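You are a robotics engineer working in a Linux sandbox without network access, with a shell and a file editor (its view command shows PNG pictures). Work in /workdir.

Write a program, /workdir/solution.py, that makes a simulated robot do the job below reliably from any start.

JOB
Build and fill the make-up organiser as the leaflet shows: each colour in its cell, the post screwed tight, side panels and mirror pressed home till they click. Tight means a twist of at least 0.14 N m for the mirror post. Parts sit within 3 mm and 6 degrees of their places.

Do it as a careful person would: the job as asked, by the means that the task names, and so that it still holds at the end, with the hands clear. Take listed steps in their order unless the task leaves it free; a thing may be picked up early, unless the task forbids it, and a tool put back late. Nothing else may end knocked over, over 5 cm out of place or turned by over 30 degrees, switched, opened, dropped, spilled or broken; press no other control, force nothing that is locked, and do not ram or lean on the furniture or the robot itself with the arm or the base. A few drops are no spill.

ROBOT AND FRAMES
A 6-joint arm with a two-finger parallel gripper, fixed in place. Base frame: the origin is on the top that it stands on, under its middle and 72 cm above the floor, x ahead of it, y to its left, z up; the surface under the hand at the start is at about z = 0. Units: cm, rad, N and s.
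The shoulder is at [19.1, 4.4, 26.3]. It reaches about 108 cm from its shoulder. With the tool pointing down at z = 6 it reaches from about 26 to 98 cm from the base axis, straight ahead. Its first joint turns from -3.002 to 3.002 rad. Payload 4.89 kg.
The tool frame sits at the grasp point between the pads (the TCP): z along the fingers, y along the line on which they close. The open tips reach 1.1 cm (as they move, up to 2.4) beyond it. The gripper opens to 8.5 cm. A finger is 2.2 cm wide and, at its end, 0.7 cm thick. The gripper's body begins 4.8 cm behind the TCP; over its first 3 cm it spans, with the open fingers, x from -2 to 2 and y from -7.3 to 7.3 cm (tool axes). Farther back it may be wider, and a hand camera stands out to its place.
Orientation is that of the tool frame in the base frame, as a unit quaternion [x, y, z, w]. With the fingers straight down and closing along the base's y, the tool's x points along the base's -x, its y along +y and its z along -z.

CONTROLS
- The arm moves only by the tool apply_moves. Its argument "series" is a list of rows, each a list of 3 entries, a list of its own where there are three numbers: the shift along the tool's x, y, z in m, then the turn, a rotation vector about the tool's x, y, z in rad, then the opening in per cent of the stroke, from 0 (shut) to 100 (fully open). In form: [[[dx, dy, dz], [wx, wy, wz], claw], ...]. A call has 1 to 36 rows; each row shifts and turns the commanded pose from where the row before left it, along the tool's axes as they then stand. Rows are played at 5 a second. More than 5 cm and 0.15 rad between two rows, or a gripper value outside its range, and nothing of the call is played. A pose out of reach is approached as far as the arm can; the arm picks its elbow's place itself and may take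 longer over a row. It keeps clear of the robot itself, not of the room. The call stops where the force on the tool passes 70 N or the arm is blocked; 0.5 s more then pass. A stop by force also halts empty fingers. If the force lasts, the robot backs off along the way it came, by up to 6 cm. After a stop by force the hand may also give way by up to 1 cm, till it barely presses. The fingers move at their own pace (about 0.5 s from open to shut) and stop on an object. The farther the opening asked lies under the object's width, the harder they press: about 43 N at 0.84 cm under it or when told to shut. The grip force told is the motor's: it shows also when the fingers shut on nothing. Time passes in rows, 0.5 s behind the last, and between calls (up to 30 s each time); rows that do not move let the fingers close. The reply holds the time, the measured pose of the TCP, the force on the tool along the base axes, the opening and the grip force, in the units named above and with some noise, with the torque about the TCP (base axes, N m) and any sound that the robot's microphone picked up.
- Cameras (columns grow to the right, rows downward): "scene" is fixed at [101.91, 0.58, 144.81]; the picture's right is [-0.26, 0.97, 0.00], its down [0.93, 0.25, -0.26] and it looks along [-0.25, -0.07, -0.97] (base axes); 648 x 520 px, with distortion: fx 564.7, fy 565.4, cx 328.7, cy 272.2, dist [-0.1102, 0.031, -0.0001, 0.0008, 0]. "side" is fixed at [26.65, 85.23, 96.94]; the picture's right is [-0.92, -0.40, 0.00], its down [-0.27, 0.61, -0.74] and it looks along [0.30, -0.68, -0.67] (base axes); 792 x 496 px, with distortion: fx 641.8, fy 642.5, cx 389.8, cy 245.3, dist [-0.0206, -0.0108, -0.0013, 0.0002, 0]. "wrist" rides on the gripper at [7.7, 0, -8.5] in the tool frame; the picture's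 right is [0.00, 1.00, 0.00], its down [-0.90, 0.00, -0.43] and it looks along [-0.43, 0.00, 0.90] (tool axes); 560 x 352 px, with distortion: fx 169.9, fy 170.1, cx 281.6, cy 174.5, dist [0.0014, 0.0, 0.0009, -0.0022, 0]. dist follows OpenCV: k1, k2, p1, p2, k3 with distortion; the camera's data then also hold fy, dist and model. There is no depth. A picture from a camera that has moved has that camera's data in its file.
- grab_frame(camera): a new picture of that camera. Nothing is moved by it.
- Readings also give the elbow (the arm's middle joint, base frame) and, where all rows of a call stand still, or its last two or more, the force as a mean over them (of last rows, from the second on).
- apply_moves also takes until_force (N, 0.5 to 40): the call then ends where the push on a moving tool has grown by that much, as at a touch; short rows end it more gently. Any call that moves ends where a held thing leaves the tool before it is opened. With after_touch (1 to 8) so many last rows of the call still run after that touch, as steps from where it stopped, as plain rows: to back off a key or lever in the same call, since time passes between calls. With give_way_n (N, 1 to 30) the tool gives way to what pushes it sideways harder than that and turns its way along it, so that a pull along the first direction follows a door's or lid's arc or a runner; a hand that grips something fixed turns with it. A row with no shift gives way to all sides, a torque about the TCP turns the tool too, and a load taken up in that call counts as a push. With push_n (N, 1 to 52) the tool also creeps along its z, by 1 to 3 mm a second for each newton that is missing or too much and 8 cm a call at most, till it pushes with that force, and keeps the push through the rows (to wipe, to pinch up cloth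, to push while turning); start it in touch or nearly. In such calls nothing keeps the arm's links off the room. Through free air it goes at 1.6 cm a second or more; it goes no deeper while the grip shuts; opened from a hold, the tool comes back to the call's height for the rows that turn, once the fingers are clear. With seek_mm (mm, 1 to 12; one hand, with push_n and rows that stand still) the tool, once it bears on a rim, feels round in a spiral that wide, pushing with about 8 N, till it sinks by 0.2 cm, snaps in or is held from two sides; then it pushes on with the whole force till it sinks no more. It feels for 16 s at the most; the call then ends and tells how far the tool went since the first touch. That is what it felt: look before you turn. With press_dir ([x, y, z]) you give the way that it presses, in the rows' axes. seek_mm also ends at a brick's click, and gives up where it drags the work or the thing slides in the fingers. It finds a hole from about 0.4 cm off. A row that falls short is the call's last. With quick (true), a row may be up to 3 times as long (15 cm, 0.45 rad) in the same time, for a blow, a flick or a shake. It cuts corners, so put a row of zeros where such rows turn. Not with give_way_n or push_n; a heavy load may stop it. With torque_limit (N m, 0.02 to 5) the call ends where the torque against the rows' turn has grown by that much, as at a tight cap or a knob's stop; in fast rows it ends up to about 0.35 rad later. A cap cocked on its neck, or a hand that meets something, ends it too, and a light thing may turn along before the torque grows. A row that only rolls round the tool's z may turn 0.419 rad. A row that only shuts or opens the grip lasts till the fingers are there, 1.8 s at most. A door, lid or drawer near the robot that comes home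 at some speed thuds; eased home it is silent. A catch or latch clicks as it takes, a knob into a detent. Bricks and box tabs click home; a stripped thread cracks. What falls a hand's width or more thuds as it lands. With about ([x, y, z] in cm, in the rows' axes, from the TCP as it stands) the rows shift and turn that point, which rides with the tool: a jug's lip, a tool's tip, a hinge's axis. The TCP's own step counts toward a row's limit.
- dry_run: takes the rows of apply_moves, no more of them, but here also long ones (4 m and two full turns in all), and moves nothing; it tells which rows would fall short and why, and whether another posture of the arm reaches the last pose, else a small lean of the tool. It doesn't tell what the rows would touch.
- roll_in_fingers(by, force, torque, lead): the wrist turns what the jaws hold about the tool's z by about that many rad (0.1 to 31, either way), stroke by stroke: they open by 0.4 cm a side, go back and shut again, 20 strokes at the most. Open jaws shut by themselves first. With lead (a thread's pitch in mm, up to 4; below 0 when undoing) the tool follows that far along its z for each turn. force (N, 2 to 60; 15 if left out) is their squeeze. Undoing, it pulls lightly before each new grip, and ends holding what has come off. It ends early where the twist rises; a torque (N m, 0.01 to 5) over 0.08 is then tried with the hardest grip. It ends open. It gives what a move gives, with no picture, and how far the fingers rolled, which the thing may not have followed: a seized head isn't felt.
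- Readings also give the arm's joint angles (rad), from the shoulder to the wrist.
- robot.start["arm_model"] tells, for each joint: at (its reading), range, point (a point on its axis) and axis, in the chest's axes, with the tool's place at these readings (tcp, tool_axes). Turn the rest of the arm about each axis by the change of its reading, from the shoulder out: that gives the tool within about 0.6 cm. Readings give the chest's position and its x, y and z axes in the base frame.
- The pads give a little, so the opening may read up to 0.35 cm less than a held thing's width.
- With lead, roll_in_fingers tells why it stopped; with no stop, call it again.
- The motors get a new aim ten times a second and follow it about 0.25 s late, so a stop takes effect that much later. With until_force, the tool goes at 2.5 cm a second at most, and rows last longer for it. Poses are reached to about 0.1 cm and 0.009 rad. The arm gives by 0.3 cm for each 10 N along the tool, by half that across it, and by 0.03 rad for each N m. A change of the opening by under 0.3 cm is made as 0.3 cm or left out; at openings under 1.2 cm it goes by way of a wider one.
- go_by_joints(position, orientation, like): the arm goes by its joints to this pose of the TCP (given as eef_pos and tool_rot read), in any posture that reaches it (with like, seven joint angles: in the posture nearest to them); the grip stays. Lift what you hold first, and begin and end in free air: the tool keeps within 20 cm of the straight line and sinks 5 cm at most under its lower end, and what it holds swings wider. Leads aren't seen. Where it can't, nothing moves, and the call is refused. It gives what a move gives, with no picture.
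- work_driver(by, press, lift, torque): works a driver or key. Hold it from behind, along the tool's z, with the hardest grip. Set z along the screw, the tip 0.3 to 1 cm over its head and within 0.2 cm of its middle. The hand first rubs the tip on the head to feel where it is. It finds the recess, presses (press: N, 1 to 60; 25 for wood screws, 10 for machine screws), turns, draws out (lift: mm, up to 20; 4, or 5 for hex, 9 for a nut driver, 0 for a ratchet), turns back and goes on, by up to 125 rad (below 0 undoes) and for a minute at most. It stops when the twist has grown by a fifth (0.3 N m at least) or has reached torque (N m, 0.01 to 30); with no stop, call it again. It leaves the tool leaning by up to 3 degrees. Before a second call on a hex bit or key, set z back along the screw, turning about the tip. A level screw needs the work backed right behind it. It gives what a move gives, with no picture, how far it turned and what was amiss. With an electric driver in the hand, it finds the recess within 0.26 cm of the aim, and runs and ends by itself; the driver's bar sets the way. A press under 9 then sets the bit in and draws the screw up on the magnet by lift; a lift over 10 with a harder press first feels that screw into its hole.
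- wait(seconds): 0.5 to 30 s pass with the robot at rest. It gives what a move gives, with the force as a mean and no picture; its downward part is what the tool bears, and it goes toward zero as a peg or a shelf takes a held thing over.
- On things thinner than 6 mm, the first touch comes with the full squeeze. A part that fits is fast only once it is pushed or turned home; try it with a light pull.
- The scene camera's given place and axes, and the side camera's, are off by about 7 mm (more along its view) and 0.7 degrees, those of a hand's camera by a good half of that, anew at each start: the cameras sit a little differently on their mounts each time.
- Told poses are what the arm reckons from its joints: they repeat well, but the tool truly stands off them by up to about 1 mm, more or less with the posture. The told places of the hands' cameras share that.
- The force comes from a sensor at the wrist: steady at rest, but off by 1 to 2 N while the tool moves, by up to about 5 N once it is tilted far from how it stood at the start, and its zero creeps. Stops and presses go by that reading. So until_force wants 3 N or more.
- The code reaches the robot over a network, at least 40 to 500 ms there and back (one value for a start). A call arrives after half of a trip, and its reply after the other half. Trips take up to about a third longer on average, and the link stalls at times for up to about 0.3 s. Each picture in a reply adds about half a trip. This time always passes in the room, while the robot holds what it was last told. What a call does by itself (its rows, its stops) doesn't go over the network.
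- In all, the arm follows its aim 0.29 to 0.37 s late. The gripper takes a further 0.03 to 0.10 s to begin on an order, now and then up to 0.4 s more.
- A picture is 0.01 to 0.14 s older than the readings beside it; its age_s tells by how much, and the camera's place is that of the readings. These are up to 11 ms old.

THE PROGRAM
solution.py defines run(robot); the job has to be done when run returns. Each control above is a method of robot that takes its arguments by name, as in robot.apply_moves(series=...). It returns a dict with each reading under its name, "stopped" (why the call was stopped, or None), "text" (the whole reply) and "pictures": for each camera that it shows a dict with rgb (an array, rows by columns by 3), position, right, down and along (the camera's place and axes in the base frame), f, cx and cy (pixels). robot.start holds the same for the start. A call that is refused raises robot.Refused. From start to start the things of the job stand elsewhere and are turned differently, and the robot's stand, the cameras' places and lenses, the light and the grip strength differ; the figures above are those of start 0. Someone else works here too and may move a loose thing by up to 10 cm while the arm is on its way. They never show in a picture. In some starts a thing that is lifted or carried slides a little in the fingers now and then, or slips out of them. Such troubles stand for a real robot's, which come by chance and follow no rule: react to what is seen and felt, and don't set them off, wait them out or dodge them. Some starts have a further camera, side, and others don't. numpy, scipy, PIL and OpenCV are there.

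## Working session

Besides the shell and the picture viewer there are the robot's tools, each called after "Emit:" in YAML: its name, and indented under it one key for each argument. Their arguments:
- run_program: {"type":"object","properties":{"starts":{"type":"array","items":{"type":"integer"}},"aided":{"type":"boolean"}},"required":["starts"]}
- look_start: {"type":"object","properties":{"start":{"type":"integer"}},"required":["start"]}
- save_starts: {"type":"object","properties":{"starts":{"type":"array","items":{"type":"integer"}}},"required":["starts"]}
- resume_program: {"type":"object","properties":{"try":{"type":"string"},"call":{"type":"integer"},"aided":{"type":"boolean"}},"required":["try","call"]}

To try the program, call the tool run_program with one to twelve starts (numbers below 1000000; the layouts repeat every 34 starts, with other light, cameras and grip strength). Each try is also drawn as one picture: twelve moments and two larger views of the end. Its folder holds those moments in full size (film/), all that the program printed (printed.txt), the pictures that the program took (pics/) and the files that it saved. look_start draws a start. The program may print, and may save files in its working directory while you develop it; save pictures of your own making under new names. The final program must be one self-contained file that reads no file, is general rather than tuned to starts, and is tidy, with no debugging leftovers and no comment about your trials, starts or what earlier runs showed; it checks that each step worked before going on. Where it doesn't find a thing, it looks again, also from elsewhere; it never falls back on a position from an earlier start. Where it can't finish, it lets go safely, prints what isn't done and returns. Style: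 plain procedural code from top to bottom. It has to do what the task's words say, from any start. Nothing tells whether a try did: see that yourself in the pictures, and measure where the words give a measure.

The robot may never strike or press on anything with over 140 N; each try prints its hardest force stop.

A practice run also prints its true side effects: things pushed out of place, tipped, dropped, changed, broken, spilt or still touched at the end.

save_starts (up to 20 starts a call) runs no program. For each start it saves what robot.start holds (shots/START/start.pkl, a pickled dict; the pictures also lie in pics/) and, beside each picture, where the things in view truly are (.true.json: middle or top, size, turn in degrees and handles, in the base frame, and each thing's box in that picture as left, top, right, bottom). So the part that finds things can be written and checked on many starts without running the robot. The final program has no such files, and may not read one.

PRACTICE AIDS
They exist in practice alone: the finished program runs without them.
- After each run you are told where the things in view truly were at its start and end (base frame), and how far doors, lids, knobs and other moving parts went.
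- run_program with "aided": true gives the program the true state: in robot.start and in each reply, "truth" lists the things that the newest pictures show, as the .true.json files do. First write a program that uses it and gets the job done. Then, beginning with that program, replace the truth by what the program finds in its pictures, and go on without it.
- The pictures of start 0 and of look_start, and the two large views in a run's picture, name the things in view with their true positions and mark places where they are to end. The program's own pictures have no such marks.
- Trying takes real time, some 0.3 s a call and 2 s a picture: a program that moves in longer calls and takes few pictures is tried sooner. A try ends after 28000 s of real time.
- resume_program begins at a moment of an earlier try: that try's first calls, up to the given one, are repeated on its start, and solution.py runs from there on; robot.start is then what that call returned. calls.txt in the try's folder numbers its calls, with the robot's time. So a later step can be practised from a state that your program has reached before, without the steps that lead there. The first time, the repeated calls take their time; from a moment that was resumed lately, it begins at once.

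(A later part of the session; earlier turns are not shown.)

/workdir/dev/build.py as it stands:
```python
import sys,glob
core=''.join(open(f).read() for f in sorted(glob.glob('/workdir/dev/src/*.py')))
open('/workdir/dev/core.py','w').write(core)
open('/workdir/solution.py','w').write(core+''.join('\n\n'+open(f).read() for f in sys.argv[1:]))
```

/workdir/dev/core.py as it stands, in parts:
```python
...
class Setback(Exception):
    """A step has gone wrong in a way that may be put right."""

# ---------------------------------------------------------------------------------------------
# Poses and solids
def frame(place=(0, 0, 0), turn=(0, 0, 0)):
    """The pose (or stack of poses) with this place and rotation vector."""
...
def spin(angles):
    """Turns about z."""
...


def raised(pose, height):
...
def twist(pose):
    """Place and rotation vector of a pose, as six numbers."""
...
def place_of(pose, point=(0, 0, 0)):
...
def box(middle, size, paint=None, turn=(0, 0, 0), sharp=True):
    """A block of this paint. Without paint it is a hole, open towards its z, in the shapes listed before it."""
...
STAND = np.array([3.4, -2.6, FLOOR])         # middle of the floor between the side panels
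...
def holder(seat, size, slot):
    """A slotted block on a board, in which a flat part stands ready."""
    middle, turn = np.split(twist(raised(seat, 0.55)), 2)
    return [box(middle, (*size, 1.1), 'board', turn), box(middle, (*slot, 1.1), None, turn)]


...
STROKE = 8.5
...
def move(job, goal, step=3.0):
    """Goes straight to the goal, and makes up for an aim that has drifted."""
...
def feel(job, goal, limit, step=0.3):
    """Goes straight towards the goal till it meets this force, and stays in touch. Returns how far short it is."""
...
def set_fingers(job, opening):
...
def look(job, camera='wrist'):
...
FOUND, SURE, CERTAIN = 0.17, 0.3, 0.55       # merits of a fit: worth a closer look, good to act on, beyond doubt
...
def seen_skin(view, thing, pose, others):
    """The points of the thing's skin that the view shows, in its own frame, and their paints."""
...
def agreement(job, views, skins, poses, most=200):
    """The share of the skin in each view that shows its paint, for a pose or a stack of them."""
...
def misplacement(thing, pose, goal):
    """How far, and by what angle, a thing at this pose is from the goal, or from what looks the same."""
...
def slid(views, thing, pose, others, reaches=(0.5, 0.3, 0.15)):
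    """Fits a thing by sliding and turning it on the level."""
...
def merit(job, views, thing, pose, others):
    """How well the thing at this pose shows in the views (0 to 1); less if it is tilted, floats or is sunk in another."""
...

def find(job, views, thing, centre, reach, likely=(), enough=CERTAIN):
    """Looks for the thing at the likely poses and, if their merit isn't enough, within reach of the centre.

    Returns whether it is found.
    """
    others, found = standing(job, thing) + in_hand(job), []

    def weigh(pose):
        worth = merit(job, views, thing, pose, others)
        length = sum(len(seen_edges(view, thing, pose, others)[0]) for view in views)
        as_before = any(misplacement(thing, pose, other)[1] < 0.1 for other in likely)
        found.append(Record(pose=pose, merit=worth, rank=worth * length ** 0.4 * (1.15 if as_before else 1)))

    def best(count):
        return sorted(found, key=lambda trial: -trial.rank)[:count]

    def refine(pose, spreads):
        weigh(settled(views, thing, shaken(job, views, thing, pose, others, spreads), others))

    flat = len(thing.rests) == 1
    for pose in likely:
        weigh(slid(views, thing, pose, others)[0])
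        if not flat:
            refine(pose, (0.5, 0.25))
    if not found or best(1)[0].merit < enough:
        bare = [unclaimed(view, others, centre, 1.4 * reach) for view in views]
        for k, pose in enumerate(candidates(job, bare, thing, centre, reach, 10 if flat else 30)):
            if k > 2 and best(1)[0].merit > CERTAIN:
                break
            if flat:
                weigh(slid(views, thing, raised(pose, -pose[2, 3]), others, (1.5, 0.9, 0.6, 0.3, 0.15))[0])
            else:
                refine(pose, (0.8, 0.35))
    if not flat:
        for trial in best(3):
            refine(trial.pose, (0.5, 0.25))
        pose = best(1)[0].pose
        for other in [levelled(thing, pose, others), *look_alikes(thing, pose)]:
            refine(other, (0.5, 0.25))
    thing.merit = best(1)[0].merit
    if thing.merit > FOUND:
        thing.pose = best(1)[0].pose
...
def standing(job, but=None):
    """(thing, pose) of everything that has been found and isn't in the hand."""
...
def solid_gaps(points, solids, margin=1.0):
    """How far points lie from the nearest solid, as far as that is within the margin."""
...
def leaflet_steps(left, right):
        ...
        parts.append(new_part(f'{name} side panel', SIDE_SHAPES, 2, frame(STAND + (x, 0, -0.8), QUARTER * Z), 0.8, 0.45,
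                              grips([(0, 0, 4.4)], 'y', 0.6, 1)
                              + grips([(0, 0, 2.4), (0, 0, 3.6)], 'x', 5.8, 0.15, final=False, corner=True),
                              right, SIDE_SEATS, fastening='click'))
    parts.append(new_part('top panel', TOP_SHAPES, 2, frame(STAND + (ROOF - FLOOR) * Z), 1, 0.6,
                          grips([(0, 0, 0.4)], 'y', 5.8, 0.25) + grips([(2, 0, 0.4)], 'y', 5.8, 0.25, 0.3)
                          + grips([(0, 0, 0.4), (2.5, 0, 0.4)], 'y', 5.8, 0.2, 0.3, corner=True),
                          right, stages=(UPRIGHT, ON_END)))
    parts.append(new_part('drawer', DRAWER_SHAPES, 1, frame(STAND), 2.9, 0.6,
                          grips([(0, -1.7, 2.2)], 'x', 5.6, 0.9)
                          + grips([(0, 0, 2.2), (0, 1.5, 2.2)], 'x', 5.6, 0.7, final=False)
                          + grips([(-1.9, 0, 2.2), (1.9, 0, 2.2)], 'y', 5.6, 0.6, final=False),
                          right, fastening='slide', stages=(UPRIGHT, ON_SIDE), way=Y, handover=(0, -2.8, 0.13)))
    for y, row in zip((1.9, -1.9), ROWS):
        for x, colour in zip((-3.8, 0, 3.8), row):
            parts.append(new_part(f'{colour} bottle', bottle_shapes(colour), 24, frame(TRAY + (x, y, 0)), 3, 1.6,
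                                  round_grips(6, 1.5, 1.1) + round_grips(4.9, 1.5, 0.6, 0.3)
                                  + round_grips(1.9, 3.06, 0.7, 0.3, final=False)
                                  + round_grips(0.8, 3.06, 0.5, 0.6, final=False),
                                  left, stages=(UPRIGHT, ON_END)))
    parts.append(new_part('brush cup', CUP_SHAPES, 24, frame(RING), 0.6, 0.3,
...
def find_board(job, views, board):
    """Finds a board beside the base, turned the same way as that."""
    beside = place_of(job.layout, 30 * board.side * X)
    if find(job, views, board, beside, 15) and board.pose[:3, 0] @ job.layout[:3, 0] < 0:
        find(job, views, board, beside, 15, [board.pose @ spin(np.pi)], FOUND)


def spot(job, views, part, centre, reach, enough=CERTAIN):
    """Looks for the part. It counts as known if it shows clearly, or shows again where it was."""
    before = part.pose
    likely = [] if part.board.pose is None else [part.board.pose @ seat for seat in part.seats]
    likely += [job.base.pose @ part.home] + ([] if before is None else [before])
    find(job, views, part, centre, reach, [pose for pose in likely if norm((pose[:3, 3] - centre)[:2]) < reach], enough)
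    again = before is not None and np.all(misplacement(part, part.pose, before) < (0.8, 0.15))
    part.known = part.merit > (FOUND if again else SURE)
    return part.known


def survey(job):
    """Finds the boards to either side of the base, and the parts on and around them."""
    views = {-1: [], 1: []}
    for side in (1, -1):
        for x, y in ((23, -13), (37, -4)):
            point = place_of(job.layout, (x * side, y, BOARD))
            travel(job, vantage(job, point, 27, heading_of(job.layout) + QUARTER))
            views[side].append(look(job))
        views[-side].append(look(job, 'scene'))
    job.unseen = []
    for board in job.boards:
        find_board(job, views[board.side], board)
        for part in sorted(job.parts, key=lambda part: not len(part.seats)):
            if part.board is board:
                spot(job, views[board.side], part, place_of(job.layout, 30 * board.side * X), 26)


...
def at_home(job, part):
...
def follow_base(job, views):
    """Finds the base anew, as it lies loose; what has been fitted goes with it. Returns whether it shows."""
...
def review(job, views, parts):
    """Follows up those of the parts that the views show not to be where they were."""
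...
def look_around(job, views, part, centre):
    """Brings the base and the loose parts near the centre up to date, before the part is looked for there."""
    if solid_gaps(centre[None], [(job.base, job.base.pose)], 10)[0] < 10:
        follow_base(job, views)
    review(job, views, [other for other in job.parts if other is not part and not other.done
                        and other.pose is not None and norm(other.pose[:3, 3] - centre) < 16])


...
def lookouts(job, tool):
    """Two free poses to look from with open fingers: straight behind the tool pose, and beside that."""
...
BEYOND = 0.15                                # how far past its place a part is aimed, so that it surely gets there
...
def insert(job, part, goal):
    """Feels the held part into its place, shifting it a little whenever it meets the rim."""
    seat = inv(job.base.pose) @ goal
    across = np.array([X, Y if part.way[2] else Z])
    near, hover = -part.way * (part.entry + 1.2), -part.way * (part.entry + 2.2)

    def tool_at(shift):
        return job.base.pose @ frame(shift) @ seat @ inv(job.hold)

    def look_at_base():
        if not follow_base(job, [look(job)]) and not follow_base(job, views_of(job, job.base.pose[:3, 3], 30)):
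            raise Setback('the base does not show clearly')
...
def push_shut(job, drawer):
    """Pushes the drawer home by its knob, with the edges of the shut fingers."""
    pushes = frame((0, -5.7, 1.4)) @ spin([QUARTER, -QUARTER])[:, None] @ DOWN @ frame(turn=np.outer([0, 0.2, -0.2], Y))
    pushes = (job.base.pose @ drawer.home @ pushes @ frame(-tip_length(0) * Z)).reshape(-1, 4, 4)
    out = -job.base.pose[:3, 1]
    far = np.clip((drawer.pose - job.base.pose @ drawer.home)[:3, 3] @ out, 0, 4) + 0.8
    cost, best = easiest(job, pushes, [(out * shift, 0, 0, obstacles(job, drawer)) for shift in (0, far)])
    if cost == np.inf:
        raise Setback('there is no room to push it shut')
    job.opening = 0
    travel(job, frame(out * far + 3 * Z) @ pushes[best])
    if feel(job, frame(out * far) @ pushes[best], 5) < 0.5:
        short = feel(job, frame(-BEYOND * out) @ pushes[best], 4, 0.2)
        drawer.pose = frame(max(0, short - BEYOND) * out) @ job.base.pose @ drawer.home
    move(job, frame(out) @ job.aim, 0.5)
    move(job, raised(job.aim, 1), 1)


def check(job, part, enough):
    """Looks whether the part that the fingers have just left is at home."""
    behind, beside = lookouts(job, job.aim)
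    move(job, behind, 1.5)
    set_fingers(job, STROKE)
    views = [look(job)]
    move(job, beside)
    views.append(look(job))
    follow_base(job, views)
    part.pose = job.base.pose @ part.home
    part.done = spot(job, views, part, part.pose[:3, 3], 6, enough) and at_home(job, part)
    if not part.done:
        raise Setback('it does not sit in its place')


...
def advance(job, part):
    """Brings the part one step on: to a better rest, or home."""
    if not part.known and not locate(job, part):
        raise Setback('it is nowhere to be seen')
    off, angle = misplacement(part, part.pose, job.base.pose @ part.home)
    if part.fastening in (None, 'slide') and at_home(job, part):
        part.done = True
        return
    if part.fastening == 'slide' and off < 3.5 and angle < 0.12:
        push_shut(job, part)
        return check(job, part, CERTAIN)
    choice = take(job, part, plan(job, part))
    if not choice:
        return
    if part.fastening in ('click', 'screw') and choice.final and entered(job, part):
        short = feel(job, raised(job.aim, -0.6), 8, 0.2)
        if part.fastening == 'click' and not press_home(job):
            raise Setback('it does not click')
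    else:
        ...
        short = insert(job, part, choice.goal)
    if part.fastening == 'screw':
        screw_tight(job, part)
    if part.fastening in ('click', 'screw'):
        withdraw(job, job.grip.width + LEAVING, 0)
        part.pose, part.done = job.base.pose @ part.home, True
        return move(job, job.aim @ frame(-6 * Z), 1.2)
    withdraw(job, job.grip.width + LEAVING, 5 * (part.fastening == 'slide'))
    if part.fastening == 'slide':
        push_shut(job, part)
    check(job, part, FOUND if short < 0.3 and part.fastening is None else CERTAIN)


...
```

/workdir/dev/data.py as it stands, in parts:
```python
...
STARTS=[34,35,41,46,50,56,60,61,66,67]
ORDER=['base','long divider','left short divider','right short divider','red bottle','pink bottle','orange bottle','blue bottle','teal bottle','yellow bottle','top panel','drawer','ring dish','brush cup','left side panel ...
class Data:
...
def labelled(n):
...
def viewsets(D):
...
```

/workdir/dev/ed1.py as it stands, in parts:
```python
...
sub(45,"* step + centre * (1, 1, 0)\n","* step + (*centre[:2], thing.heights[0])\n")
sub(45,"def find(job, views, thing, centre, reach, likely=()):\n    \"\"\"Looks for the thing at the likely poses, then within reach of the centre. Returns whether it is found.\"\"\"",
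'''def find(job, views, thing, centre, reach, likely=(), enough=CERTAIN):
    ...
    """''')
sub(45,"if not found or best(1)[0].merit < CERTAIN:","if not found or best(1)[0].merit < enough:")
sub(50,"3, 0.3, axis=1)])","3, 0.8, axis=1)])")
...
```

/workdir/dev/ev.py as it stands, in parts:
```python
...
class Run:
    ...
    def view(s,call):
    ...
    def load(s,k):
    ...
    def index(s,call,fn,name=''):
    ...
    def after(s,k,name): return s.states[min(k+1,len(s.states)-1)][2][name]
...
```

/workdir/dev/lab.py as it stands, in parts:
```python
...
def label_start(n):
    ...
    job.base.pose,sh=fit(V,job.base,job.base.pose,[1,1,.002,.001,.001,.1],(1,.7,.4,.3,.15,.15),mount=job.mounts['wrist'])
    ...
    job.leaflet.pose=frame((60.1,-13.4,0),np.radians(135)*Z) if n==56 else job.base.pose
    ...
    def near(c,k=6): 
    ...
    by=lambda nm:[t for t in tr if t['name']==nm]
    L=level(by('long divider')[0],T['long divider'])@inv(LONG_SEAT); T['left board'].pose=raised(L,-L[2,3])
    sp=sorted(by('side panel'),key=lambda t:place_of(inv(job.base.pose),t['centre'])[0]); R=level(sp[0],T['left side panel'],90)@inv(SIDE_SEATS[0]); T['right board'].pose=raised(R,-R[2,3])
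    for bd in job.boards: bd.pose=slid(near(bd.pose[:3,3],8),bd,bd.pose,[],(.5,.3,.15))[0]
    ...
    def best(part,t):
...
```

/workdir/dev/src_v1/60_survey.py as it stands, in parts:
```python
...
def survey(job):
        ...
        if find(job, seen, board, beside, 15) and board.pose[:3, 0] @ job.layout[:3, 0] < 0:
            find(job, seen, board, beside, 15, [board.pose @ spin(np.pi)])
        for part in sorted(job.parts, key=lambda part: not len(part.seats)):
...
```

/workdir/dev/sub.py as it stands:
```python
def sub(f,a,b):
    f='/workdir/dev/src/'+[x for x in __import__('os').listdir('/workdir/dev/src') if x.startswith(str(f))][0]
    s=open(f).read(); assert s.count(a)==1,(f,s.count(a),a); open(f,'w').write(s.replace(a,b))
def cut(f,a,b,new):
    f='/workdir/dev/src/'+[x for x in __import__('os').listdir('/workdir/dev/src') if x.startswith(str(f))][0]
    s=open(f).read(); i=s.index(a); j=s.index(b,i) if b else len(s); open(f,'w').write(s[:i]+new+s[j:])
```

View /tmp/a.png

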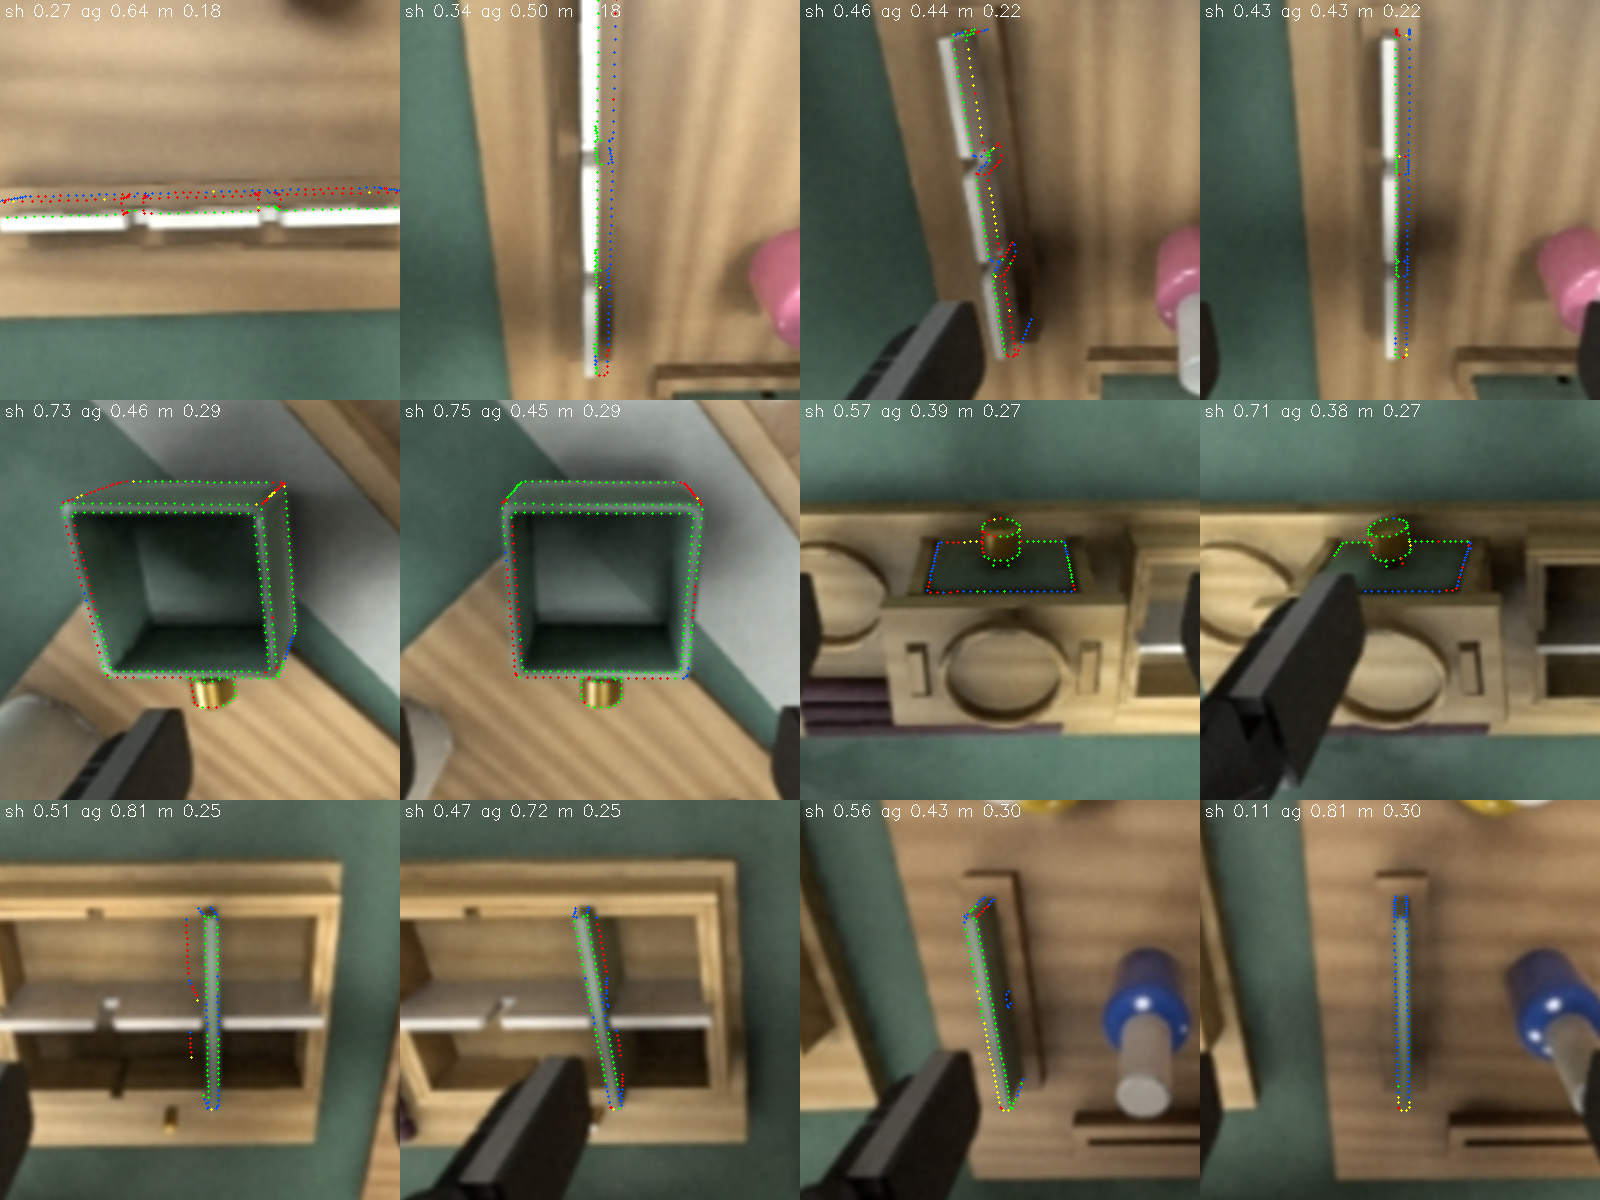

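```bash
cd /workdir/dev; cat > p3.py <<'E'
from data import *
import ev
def report(job,V,bs,true):
    out=''
    for name in bs:
        t=[x for x in job.things if x.name==name][0]; o=standing(job,t); Q=true[name]
        out+=' | %s'%name[:7]
        for vs in (V,V[:2],V[2:]):
            p,sh=slid(vs,t,Q,o,(0.5,0.3,0.15,0.15)); out+=' %s%.1f'%((inv(job.layout)[:2,:3]@(p-Q)[:3,3]).round(2),sh)
    return out
for n in STARTS:
    D=labelled(n); vs=viewsets(D); 
    for side,names in ((-1,['left board','long divider']),(1,['right board','brush cup'])):
        fs=[x for x in vs if x[0]=='survey' and D.T[x[1]].board.side==side][0][2]
        print(n,report(D.job,[D.view(f) for f in fs],names,D.true))
E
python p3.py; sed -n 1,60p lab.py
```

```text
34  | left bo [0.   0.02]0.8 [0.01 0.02]0.8 [-0.04  0.05]0.8 | long di [-0.06  0.08]0.7 [-0.06  0.09]0.7 [-0.06  0.06]0.8
34  | right b [-0.01  0.05]0.8 [-0.01  0.05]0.8 [-0.03  0.08]0.7 | brush c [0.08 0.12]0.8 [0.08 0.11]0.8 [0.09 0.2 ]0.5
35  | left bo [ 0.1  -0.04]0.7 [ 0.1  -0.03]0.8 [ 0.08 -0.16]0.6 | long di [ 0.1  -0.04]0.8 [0.09 0.  ]0.8 [ 0.2  -0.13]0.7
35  | right b [ 0.04 -0.01]0.8 [ 0.04 -0.01]0.8 [ 0.06 -0.02]0.8 | brush c [ 0.04 -0.03]0.8 [ 0.   -0.03]0.8 [0.19 0.06]0.9
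41  | left bo [ 0.09 -0.03]0.7 [ 0.11 -0.04]0.8 [-0.05  0.17]0.8 | long di [ 0.03 -0.03]0.6 [ 0.06 -0.05]0.6 [-0.04  0.18]0.7
41  | right b [ 0.11 -0.09]0.7 [ 0.12 -0.07]0.7 [ 0.03 -0.18]0.7 | brush c [-0.02  0.01]0.8 [-0.02  0.03]0.8 [-0.02 -0.13]0.8
46  | left bo [-0.02 -0.02]0.7 [-0.01 -0.02]0.8 [-0.06 -0.03]0.7 | long di [ 0.   -0.09]0.8 [ 0.01 -0.09]0.8 [-0.01 -0.09]0.8
46  | right b [-0.02 -0.  ]0.7 [-0.02 -0.01]0.8 [-0.02  0.03]0.6 | brush c [0.04 0.  ]0.8 [ 0.04 -0.01]0.9 [0.07 0.09]0.7
50  | left bo [0.02 0.02]0.8 [0.03 0.02]0.8 [-0.    0.02]0.8 | long di [0.01 0.04]0.8 [0.01 0.04]0.8 [0.05 0.04]0.8
50  | right b [0.   0.03]0.8 [-0.01  0.02]0.8 [0.14 0.05]0.8 | brush c [-0.02  0.15]0.9 [-0.03  0.15]0.9 [0.1  0.18]0.8
56  | left bo [0.02 0.  ]0.7 [ 0.04 -0.04]0.7 [-0.03  0.1 ]0.8 | long di [ 0.   -0.03]0.7 [-0.   -0.08]0.7 [0.   0.04]0.6
56  | right b [ 0.02 -0.02]0.7 [ 0.03 -0.01]0.7 [-0.03 -0.11]0.7 | brush c [-0.03 -0.11]0.8 [-0.03 -0.09]0.9 [-0.06 -0.21]0.8
60  | left bo [-0.02 -0.01]0.8 [-0.   -0.02]0.8 [-0.1   0.02]0.8 | long di [ 0.07 -0.07]0.8 [ 0.07 -0.07]0.8 [ 0.09 -0.05]0.7
60  | right b [-0.01 -0.  ]0.8 [-0.01 -0.01]0.8 [0.02 0.09]0.8 | brush c [0.11 0.06]0.9 [0.11 0.06]0.9 [0.07 0.13]0.8
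61  | left bo [-0.02  0.01]0.7 [-0.01  0.  ]0.7 [-0.03  0.05]0.6 | long di [0.05 0.03]0.7 [0.06 0.03]0.7 [0.02 0.01]0.7
61  | right b [ 0.01 -0.03]0.7 [ 0.01 -0.04]0.7 [-0.02  0.03]0.7 | brush c [0.12 0.07]0.8 [0.11 0.05]0.8 [0.16 0.16]0.6
66  | left bo [ 0.01 -0.02]0.8 [ 0.01 -0.  ]0.8 [ 0.03 -0.06]0.7 | long di [ 0.04 -0.15]0.8 [ 0.03 -0.15]0.8 [ 0.13 -0.16]0.8
66  | right b [ 0.02 -0.03]0.8 [ 0.01 -0.04]0.8 [0.06 0.  ]0.8 | brush c [ 0.12 -0.09]0.8 [ 0.11 -0.1 ]0.9 [0.22 0.05]0.7
67  | left bo [-0.01 -0.02]0.8 [-0.01  0.  ]0.8 [-0.01 -0.12]0.8 | long di [-0.07 -0.05]0.7 [-0.08 -0.02]0.8 [ 0.03 -0.12]0.7
67  | right b [-0.05  0.  ]0.7 [-0.06 -0.01]0.8 [-0.01  0.25]0.7 | brush c [-0.06  0.1 ]0.8 [-0.07  0.05]0.8 [-0.03  0.3 ]0.9
# label the true poses of everything in the look-only runs
from data import *
def label_start(n):
    D=Data(12,n); job=D.job; T=D.T; tr=D.truths(); fr=D.frames()
    b=[t for t in tr if t['name']=='organiser base'][0]
    job.base.pose=frame(np.array(b['centre'])*(1,1,0),np.radians(b['yaw'])*Z)
    s_end=D.marks[0][1]; cal=[f for f in fr if f<=s_end]; wr=[f for f in cal if D.log[f-1][1]['camera']=='wrist']; sc=[f for f in cal if f not in wr]
    V=[D.view(f) for f in wr[-8:-4][n==56:]]; balance(job,V)
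    job.base.pose,sh=fit(V,job.base,job.base.pose,[1,1,.002,.001,.001,.1],(1,.7,.4,.3,.15,.15),mount=job.mounts['wrist'])
    v=D.view(sc[-3] if n!=56 else sc[-2]); fit([v],job.base,job.base.pose,np.full(6,1e-5),(3,2,1.2,.7,.4,.4),mount=job.mounts['scene']); balance(job,[v]); balance(job,V)
    job.leaflet.pose=frame((60.1,-13.4,0),np.radians(135)*Z) if n==56 else job.base.pose
    V=[D.view(f) for f in fr if f>wr[-5] and D.log[f-1][1]['camera']=='wrist']
    def near(c,k=6): 
        s=[v for v in V if in_sight(v,np.array([c],float),[])[0]]; return sorted(s,key=lambda v:norm(v.pose[:3,3]-c))[:k]
    def level(t,part,dy=0): return frame(t['centre'],np.radians(t['yaw']+dy)*Z)@frame(-part.middle)
    by=lambda nm:[t for t in tr if t['name']==nm]
    L=level(by('long divider')[0],T['long divider'])@inv(LONG_SEAT); T['left board'].pose=raised(L,-L[2,3])
    sp=sorted(by('side panel'),key=lambda t:place_of(inv(job.base.pose),t['centre'])[0]); R=level(sp[0],T['left side panel'],90)@inv(SIDE_SEATS[0]); T['right board'].pose=raised(R,-R[2,3])
    for bd in job.boards: bd.pose=slid(near(bd.pose[:3,3],8),bd,bd.pose,[],(.5,.3,.15))[0]
    T['long divider'].pose=level(by('long divider')[0],T['long divider'])
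    for nm,t in zip(('left','right'),sp): T[nm+' side panel'].pose=level(t,T[nm+' side panel'],90)
    for nm,t in zip(('right','left'),sorted(by('short divider'),key=lambda t:place_of(inv(job.base.pose),t['centre'])[0])): T[nm+' short divider'].pose=level(t,T[nm+' short divider'])
    def best(part,t):
        vs=near(t['centre']); o=standing(job,part); ps=[]
        for phi in ([0] if t['tilt']<2 else np.arange(0,6.28,.13)):
            R=frame(turn=np.radians(t['tilt'])*np.array([np.cos(phi),np.sin(phi),0]))
            if len(part.turns)<3:
                k=np.arange(0,6.283,.01); xs=(R@spin(k))[:,:3,0]; R=R@spin(k[np.argmax(unit(xs[:,:2])@[np.cos(np.radians(t['yaw'])),np.sin(np.radians(t['yaw']))])])
            ps+=[frame(t['centre'])@R@spin(a)@frame(-part.middle) for a in ([0,np.pi] if len(part.turns)==1 else [0])]
        sc=[agreement(job,vs[:3],part,p,o)[0]*fit(vs[:3],part,p,np.full(6,1e-4),[0.2],o)[1] for p in ps]; p=ps[int(np.argmax(sc))]
        if t['tilt']>=2: p=fit(vs,part,p,[.03,.03,.03,.03,.03,.03],(.3,.15),o,p@frame(part.middle))[0]
        return max(sc),p
    for nm,k in (('top panel','top panel'),('drawer','little drawer'),('ring dish','ring dish'),('brush cup','brush cup')): T[nm].pose=best(T[nm],by(k)[0])[1]
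    bottles=[p for p in job.parts if 'bottle' in p.name]
    for t in by('nail varnish bottle'):
        c=np.array(t['centre'],float); vs=near(c,4); P=c+np.random.RandomState(0).uniform(-2,2,(400,3))-Z*(1.5 if t['tilt']<40 else 0)
        p=max(bottles,key=lambda p:sum(likeness(job,v,project(v,P),p.name.split()[0]).mean() for v in vs)); bottles.remove(p); p.pose=best(p,t)[1]
    for nm,xy in (('mirror post',(-8.5,10)),('mirror',(5,10))):
        p=T['right board'].pose@frame((*xy,BOARD)); T[nm].pose=slid(near(p[:3,3]+4*Z),T[nm],p,standing(job,T[nm]),(.8,.5,.3,.15))[0]
    pickle.dump(({k:t.pose for k,t in T.items()},job.mounts,job.balances),open('/workdir/dev/labels/%d.pkl'%n,'wb'))
    print(n,round(sh,2),[ (place_of(inv(T['right board'].pose)@T[k].pose)[:2].round(1).tolist(),round(heading_of(inv(T['right board'].pose)@T[k].pose),2)) for k in('mirror post','mirror')],[twist(inv(job.leaflet.pose)@b.pose)[[0,1,5]].round(2).tolist() for b in job.boards])
    return [draw(D.view(f),standing(job)[3:],1.0,others=standing(job),block=False)[:260] for f in wr[-4:]]
if __name__=='__main__':
    import os; os.makedirs('labels',exist_ok=True); ims=[]
    for n in map(int,sys.argv[1:]): ims+=label_start(n)[1::2]
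    save('/tmp/a.png',grid(ims,4))
```

```bash
cd /workdir/dev; cat > p4.py <<'E'
from data import *
import ev
D=labelled(34); R=ev.Run(13,34)
k=R.index(22,'find','leftboard'); job,V,p,args=R.load(k)
for c in ('wrist','scene'): print(c,twist(job.mounts[c]),twist(D.job.mounts[c]))
print('base',twist(inv(D.true['base'])@job.base.pose))
for name in ('left board','right board','red bottle','blue bottle','brush cup'): print(name,twist(inv(D.true[name])@R.states[25][2][name]) if 'board' in name else (R.states[25][2][name]-D.true[name])[:3,3])
q=R.after(k,'left board'); o=standing(job,p)
for vs in (V,V[:1],V[1:2],V[2:]):
    a,sh=slid(vs,p,q,o); print([v.camera for v in vs],twist(inv(D.true['left board'])@a),sh)
E
python p4.py
```

```text
wrist [ 0.09   0.368  0.04  -0.001  0.004 -0.003] [ 0.1    0.374  0.046 -0.001  0.003 -0.002]
scene [ 0.09   0.066 -2.036  0.004 -0.012 -0.007] [-0.013  0.145 -2.023  0.004 -0.012 -0.006]
base [-0.     0.003  0.     0.     0.     0.002]
left board [-0.006 -0.53   0.     0.001  0.001  0.001]
right board [-0.001  0.053 -0.     0.     0.001  0.001]
red bottle [-0.119 -0.022 -0.08 ]
blue bottle [-0.11  -0.076 -0.076]
brush cup [-0.166 -0.026 -0.044]
['scene', 'wrist', 'wrist'] [-0.007 -0.529  0.001  0.001  0.     0.001] 0.5938532854800511
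['scene'] [-0.032 -0.573  0.     0.001  0.001  0.   ] 0.678164229947369
['wrist'] [-0.018 -0.517  0.     0.001  0.001  0.002] 0.5978215886744289
['wrist'] [ 0.02  -0.487  0.     0.001  0.001  0.001] 0.4842698841310862
```

```bash
cd /workdir/dev; cat > ed5.py <<'E'
from sub import *
sub(20,"box(middle, (*slot, 1.1), None, turn)]","box(middle, (*np.add(slot, 0.2), 1.1), None, turn, False)]")
sub(45,"""        as_before = any(misplacement(thing, pose, other)[1] < 0.1 for other in likely)
        found.append(Record(pose=pose, merit=worth, rank=worth * length ** 0.4 * (1.15 if as_before else 1)))
""","""        favour = max([np.cumprod(misplacement(thing, pose, other)[::-1] < (0.1, 0.6)).sum() for other in likely] + [0])
        found.append(Record(pose=pose, merit=worth, rank=worth * length ** 0.4 * 1.15 ** favour))
""")
sub(45,"""    if not flat:
        for trial in best(3):""","""    if flat:
        for pose in best(1)[0].pose @ frame(0.5 * np.array([X, -X, Y, -Y])):
            weigh(slid(views, thing, pose, others, (0.3, 0.15, 0.15))[0])
    else:
        for trial in best(3):""")
sub(45,"""    Returns whether it is found.
""","""    A pose that is turned or placed like a likely one is favoured. Returns whether the thing is found.
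""")
sub(75,"""    review(job, views, [other for other""","""    for board in job.boards:
        if board.pose is not None and solid_gaps(centre[None], [(board, board.pose)], 6)[0] < 6:
            pose, share = slid(views, board, board.pose, standing(job, board), (0.3, 0.15))
            board.pose = pose if share > 0.5 else board.pose
    review(job, views, [other for other""")
sub(75,"Brings the base and the loose parts","Brings the base, the boards and the loose parts")
sub(55,"frame(STAND), 2.9, 0.6,","frame(STAND), 4.1, 0.6,")
sub(55,"handover=(0, -2.8, 0.13)","handover=(0, -2.8, 0.2)")
sub(80,"across = np.array([X, Y if part.way[2] else Z])","across = np.array([X, Y if part.way[2] else -Z])")
cut(80,"def check(","# ------",'''def check(job, part, felt_home):
    """Looks whether the part that the fingers have just left is at home."""
    behind, beside = lookouts(job, job.aim)
    move(job, behind, 1.5)
    set_fingers(job, STROKE)
    views = [look(job)]
    move(job, beside)
    views.append(look(job))
    follow_base(job, views)
    others = standing(job, part)
    part.pose = slid(views, part, job.base.pose @ part.home, others, (0.2, 0.15))[0]
    shows = felt_home and at_home(job, part) and merit(job, views, part, part.pose, others) > FOUND
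    part.done = (shows or spot(job, views, part, part.pose[:3, 3], 6)) and at_home(job, part)
    if not part.done:
        raise Setback('it does not sit in its place')


''')
sub(80,"""        push_shut(job, part)
        return check(job, part, CERTAIN)""","""        return check(job, part, push_shut(job, part) < 0.15)""")
sub(80,"""    if part.fastening == 'slide':
        push_shut(job, part)
    check(job, part, FOUND if short < 0.3 and part.fastening is None else CERTAIN)""",
"""    check(job, part, push_shut(job, part) < 0.15 if part.fastening == 'slide' else short < 0.3)""")
sub(80,"""    if feel(job, frame(out * far) @ pushes[best], 5) < 0.5:
        short = feel(job, frame(-BEYOND * out) @ pushes[best], 4, 0.2)
        drawer.pose = frame(max(0, short - BEYOND) * out) @ job.base.pose @ drawer.home
    move(job, frame(out) @ job.aim, 0.5)
    move(job, raised(job.aim, 1), 1)
""","""    if feel(job, frame(out * far) @ pushes[best], 5) > 0.5:
        raise Setback('the fingers met something on their way')
    short = feel(job, frame(-BEYOND * out) @ pushes[best], 4, 0.2) - BEYOND
    drawer.pose = frame(short * out) @ job.base.pose @ drawer.home
    move(job, frame(out + Z) @ job.aim, 0.5)
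    return short
""")
sub(80,"with the edges of the shut fingers.\"\"\"","with the edges of the shut fingers. Returns how far out it stays.\"\"\"")
sub(60,"def spot(job, views, part, centre, reach, enough=CERTAIN):","def spot(job, views, part, centre, reach):")
sub(60," < reach], enough)"," < reach])")
sub(60,"[board.pose @ spin(np.pi)], FOUND)","[board.pose @ spin(np.pi)])")
sub(45,"likely=(), enough=CERTAIN):","likely=()):")
sub(45,"and, if their merit isn't enough, within","and, unless it is there beyond doubt, within")
sub(45,"merit < enough:","merit < CERTAIN:")
E
python ed5.py; python build.py log.py trace.py; cat > p5.py <<'E'
from data import *
import ev, multiprocessing as mp
def one(n):
    D=labelled(n); job=D.job; vs=viewsets(D); out='%d'%n
    V={side:[D.view(f) for f in [x for x in vs if x[0]=='survey' and D.T[x[1]].board.side==side][0][2]] for side in (-1,1)}
    for t in job.boards+job.parts: t.pose=None
    for board in job.boards:
        find_board(job,V[board.side],board); out+=' | %s %.2f %s'%(board.name,board.merit,misplacement(board,board.pose,D.true[board.name]).round(2))
        for p in sorted(job.parts,key=lambda p:not len(p.seats)):
            if p.board is board and len(p.seats):
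                spot(job,V[board.side],p,place_of(job.layout,30*board.side*X),26)
                e=min((misplacement(p,p.pose,D.true[q.name]) for q in job.parts if q.shapes is p.shapes),key=lambda e:e[0]); out+=' %.2f%s'%(p.merit,'' if e[0]<.3 and e[1]<.08 else ' BAD %s %s'%(p.name,e.round(2)))
    return out
with mp.Pool(2) as P: print('\n'.join(P.map(one,STARTS,1)))
E
OMP_NUM_THREADS=1 python p5.py
```

```text
multiprocessing.pool.RemoteTraceback: 
"""
Traceback (most recent call last):
  File "/workdir/dev/p5.py", line 8, in one
    find_board(job,V[board.side],board); out+=' | %s %.2f %s'%(board.name,board.merit,misplacement(board,board.pose,D.true[board.name]).round(2))
                                                                                      ~~~~~~~~~~~~^^^^^^^^^^^^^^^^^^^^^^^^^^^^^^^^^^^^^
  File "/workdir/dev/core.py", line 708, in misplacement
    angle = norm(twist(inv(goal @ thing.turns) @ pose)[:, 3:], axis=1).min()
                       ~~~~~~~~~~~~~~~~~~~~~~~~^~~~~~
ValueError: matmul: Input operand 1 does not have enough dimensions (has 0, gufunc core with signature (n?,k),(k,m?)->(n?,m?) requires 1)
"""

The above exception was the direct cause of the following exception:

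Traceback (most recent call last):
  File "/workdir/dev/p5.py", line 14, in <module>
    with mp.Pool(2) as P: print('\n'.join(P.map(one,STARTS,1)))
                                          ~~~~~^^^^^^^^^^^^^^
ValueError: matmul: Input operand 1 does not have enough dimensions (has 0, gufunc core with signature (n?,k),(k,m?)->(n?,m?) requires 1)
```

```bash
cd /workdir/dev; cat > p6.py <<'E'
from data import *
import multiprocessing as mp
def one(n):
    D=labelled(n); job=D.job; vs=viewsets(D); out='%d'%n
    V={side:[D.view(f) for f in [x for x in vs if x[0]=='survey' and D.T[x[1]].board.side==side][0][2]] for side in (-1,1)}
    for t in job.boards+job.parts: t.pose=None
    for board in job.boards:
        v=V[board.side]; T=D.true[board.name]; o=standing(job,board)
        find_board(job,v,board); q,sh=slid(v,board,T,o)
        out+=' | %s %.2f %s true m %.2f ag %s sh %.2f'%(board.name,board.merit,None if board.pose is None else misplacement(board,board.pose,T).round(2),merit(job,v,board,q,o),np.round([agreement(job,[x],[seen_skin(x,board,q,o)],q) for x in v],2),sh)
    return out
with mp.Pool(2) as P: print('\n'.join(P.map(one,STARTS,1)))
E
OMP_NUM_THREADS=1 python p6.py
```

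```text
34 | left board 0.42 [0.03 0.  ] true m 0.42 ag [0.6  0.4  0.64] sh 0.77 | right board 0.34 [0.05 0.  ] true m 0.34 ag [0.52 0.55 0.61] sh 0.60
35 | left board 0.42 [0.1 0. ] true m 0.42 ag [0.62 0.56 0.65] sh 0.69 | right board 0.43 [0.04 0.  ] true m 0.42 ag [0.61 0.63 0.74] sh 0.64
41 | left board 0.38 [0.07 0.01] true m 0.35 ag [0.54 0.4  0.65] sh 0.66 | right board 0.37 [0.16 0.  ] true m 0.37 ag [0.62 0.7  0.74] sh 0.53
46 | left board 0.42 [0.03 0.  ] true m 0.41 ag [0.58 0.46 0.64] sh 0.74 | right board 0.37 [0.03 0.  ] true m 0.37 ag [0.71 0.57 0.75] sh 0.55
50 | left board 0.51 [0.04 0.  ] true m 0.51 ag [0.68 0.6  0.69] sh 0.77 | right board 0.43 [0.03 0.  ] true m 0.43 ag [0.71 0.59 0.78] sh 0.61
56 | left board 0.29 [0.04 0.  ] true m 0.29 ag [0.45 0.3  0.54] sh 0.68 | right board 0.17 None true m 0.28 ag [0.45 0.48 0.72] sh 0.52
60 | left board 0.47 [0.02 0.  ] true m 0.48 ag [0.58 0.49 0.66] sh 0.82 | right board 0.35 [0.01 0.  ] true m 0.36 ag [0.59 0.56 0.71] sh 0.58
61 | left board 0.33 [0.02 0.  ] true m 0.34 ag [0.54 0.4  0.63] sh 0.64 | right board 0.35 [0.03 0.  ] true m 0.35 ag [0.56 0.52 0.72] sh 0.57
66 | left board 0.21 [0.42 0.  ] true m 0.44 ag [0.58 0.42 0.68] sh 0.78 | right board 0.35 [0.03 0.  ] true m 0.35 ag [0.55 0.51 0.58] sh 0.63
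67 | left board 0.45 [0.01 0.  ] true m 0.45 ag [0.61 0.45 0.67] sh 0.78 | right board 0.31 [0.05 0.  ] true m 0.31 ag [0.54 0.5  0.63] sh 0.56
```

```bash
cd /workdir/dev; cat > p7.py <<'E'
from data import *
import core
for n,bi in ((66,0),(56,1)):
    D=labelled(n); job=D.job; vs=viewsets(D); board=job.boards[bi]
    V=[D.view(f) for f in [x for x in vs if x[0]=='survey' and D.T[x[1]].board is board][0][2]]
    for t in job.boards+job.parts: t.pose=None
    m0=merit
    def m(job,v,t,p,o):
        r=m0(job,v,t,p,o); print('  ',twist(inv(D.true[t.name])@p)[[0,1,2,5]].round(2),round(r,2)); return r
    core.merit=m; print(n); find_board(job,V,board)
E
python p7.py
```

```text
66
   [ 0.01 -1.02 -0.   -0.  ] 0.19
   [ 0.02 -1.32 -0.    3.14] 0.17
   [ 2.18 -0.54 -0.   -1.41] 0.04
   [ 1.92 -2.52 -0.    1.53] 0.07
   [-2.    1.93  0.    1.57] 0.15
   [ 2.34 -0.77 -0.   -1.82] 0.03
   [-1.46 49.82  0.05 -2.31] 0.0
   [-1.55 49.45  0.05 -1.95] 0.0
   [-1.29 49.32  0.05 -1.54] 0.0
   [-1.07 49.34  0.05 -1.02] 0.0
   [ 0.43 -1.05 -0.   -0.02] 0.12
   [-0.61 -1.02 -0.    0.  ] 0.09
   [ 0.02 -0.42 -0.   -0.  ] 0.21
   [ 0.01 -1.6  -0.   -0.  ] 0.2
56
   [ 0.01 -5.83  0.   -3.14] 0.1
   [0.01 1.15 0.   0.  ] 0.16
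   [  0.   -12.85   0.     3.14] 0.11
   [-4.39  2.01 -0.    1.58] 0.03
   [ 4.4  -2.18  0.   -2.81] 0.04
   [ 4.45 -9.9   0.    1.44] 0.05
   [ 7.92 14.81  0.01  2.63] 0.03
   [-2.62 17.49  0.   -2.88] 0.04
   [-0.95 51.52  0.   -2.35] 0.0
   [-0.92 50.64  0.   -1.92] 0.0
   [0.07 1.17 0.   0.  ] 0.16
   [-0.26  1.17  0.    0.02] 0.1
   [0.01 1.69 0.   0.  ] 0.13
   [0.01 0.66 0.   0.  ] 0.17
```

```bash
cd /workdir/dev; cat > ed6.py <<'E'
from sub import *
sub(45,"""        for pose in best(1)[0].pose @ frame(0.5 * np.array([X, -X, Y, -Y])):
            weigh(slid(views, thing, pose, others, (0.3, 0.15, 0.15))[0])
""","""        for shift in (1.1, 0.55, 0.5):
            for pose in best(1)[0].pose @ frame(shift * np.array([X, -X, Y, -Y])):
                weigh(slid(views, thing, pose, others, (0.3, 0.15, 0.15))[0])
""")
E
python ed6.py; python build.py log.py trace.py; OMP_NUM_THREADS=1 python p5.py
```

```text
34 | left board 0.42 [0.03 0.  ] 0.66 0.49 0.43 | right board 0.34 [0.05 0.  ] 0.56 0.47 0.61 0.52
35 | left board 0.42 [0.1 0. ] 0.66 0.44 0.44 | right board 0.43 [0.04 0.  ] 0.57 0.50 0.58 0.55
41 | left board 0.39 [0.08 0.01] 0.58 0.46 0.39 | right board 0.37 [0.16 0.  ] 0.53 0.43 0.59 0.43
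46 | left board 0.42 [0.03 0.  ] 0.72 0.47 0.36 | right board 0.37 [0.03 0.  ] 0.44 0.39 0.63 0.55
50 | left board 0.51 [0.04 0.  ] 0.68 0.46 0.43 | right board 0.43 [0.03 0.  ] 0.60 0.51 0.59 0.52
56 | left board 0.29 [0.05 0.  ] 0.65 0.41 0.35 | right board 0.29 [0.07 0.  ] 0.62 0.50 0.54 0.46
60 | left board 0.47 [0.02 0.  ] 0.68 0.48 0.31 | right board 0.35 [0.01 0.  ] 0.47 0.37 0.61 0.55
61 | left board 0.33 [0.02 0.  ] 0.58 0.36 0.38 | right board 0.35 [0.03 0.  ] 0.48 0.41 0.56 0.49
66 | left board 0.44 [0.02 0.  ] 0.77 0.44 0.37 | right board 0.35 [0.03 0.  ] 0.54 0.51 0.62 0.51
67 | left board 0.45 [0.01 0.  ] 0.67 0.41 0.41 | right board 0.31 [0.05 0.  ] 0.39 0.36 0.50 0.51
```

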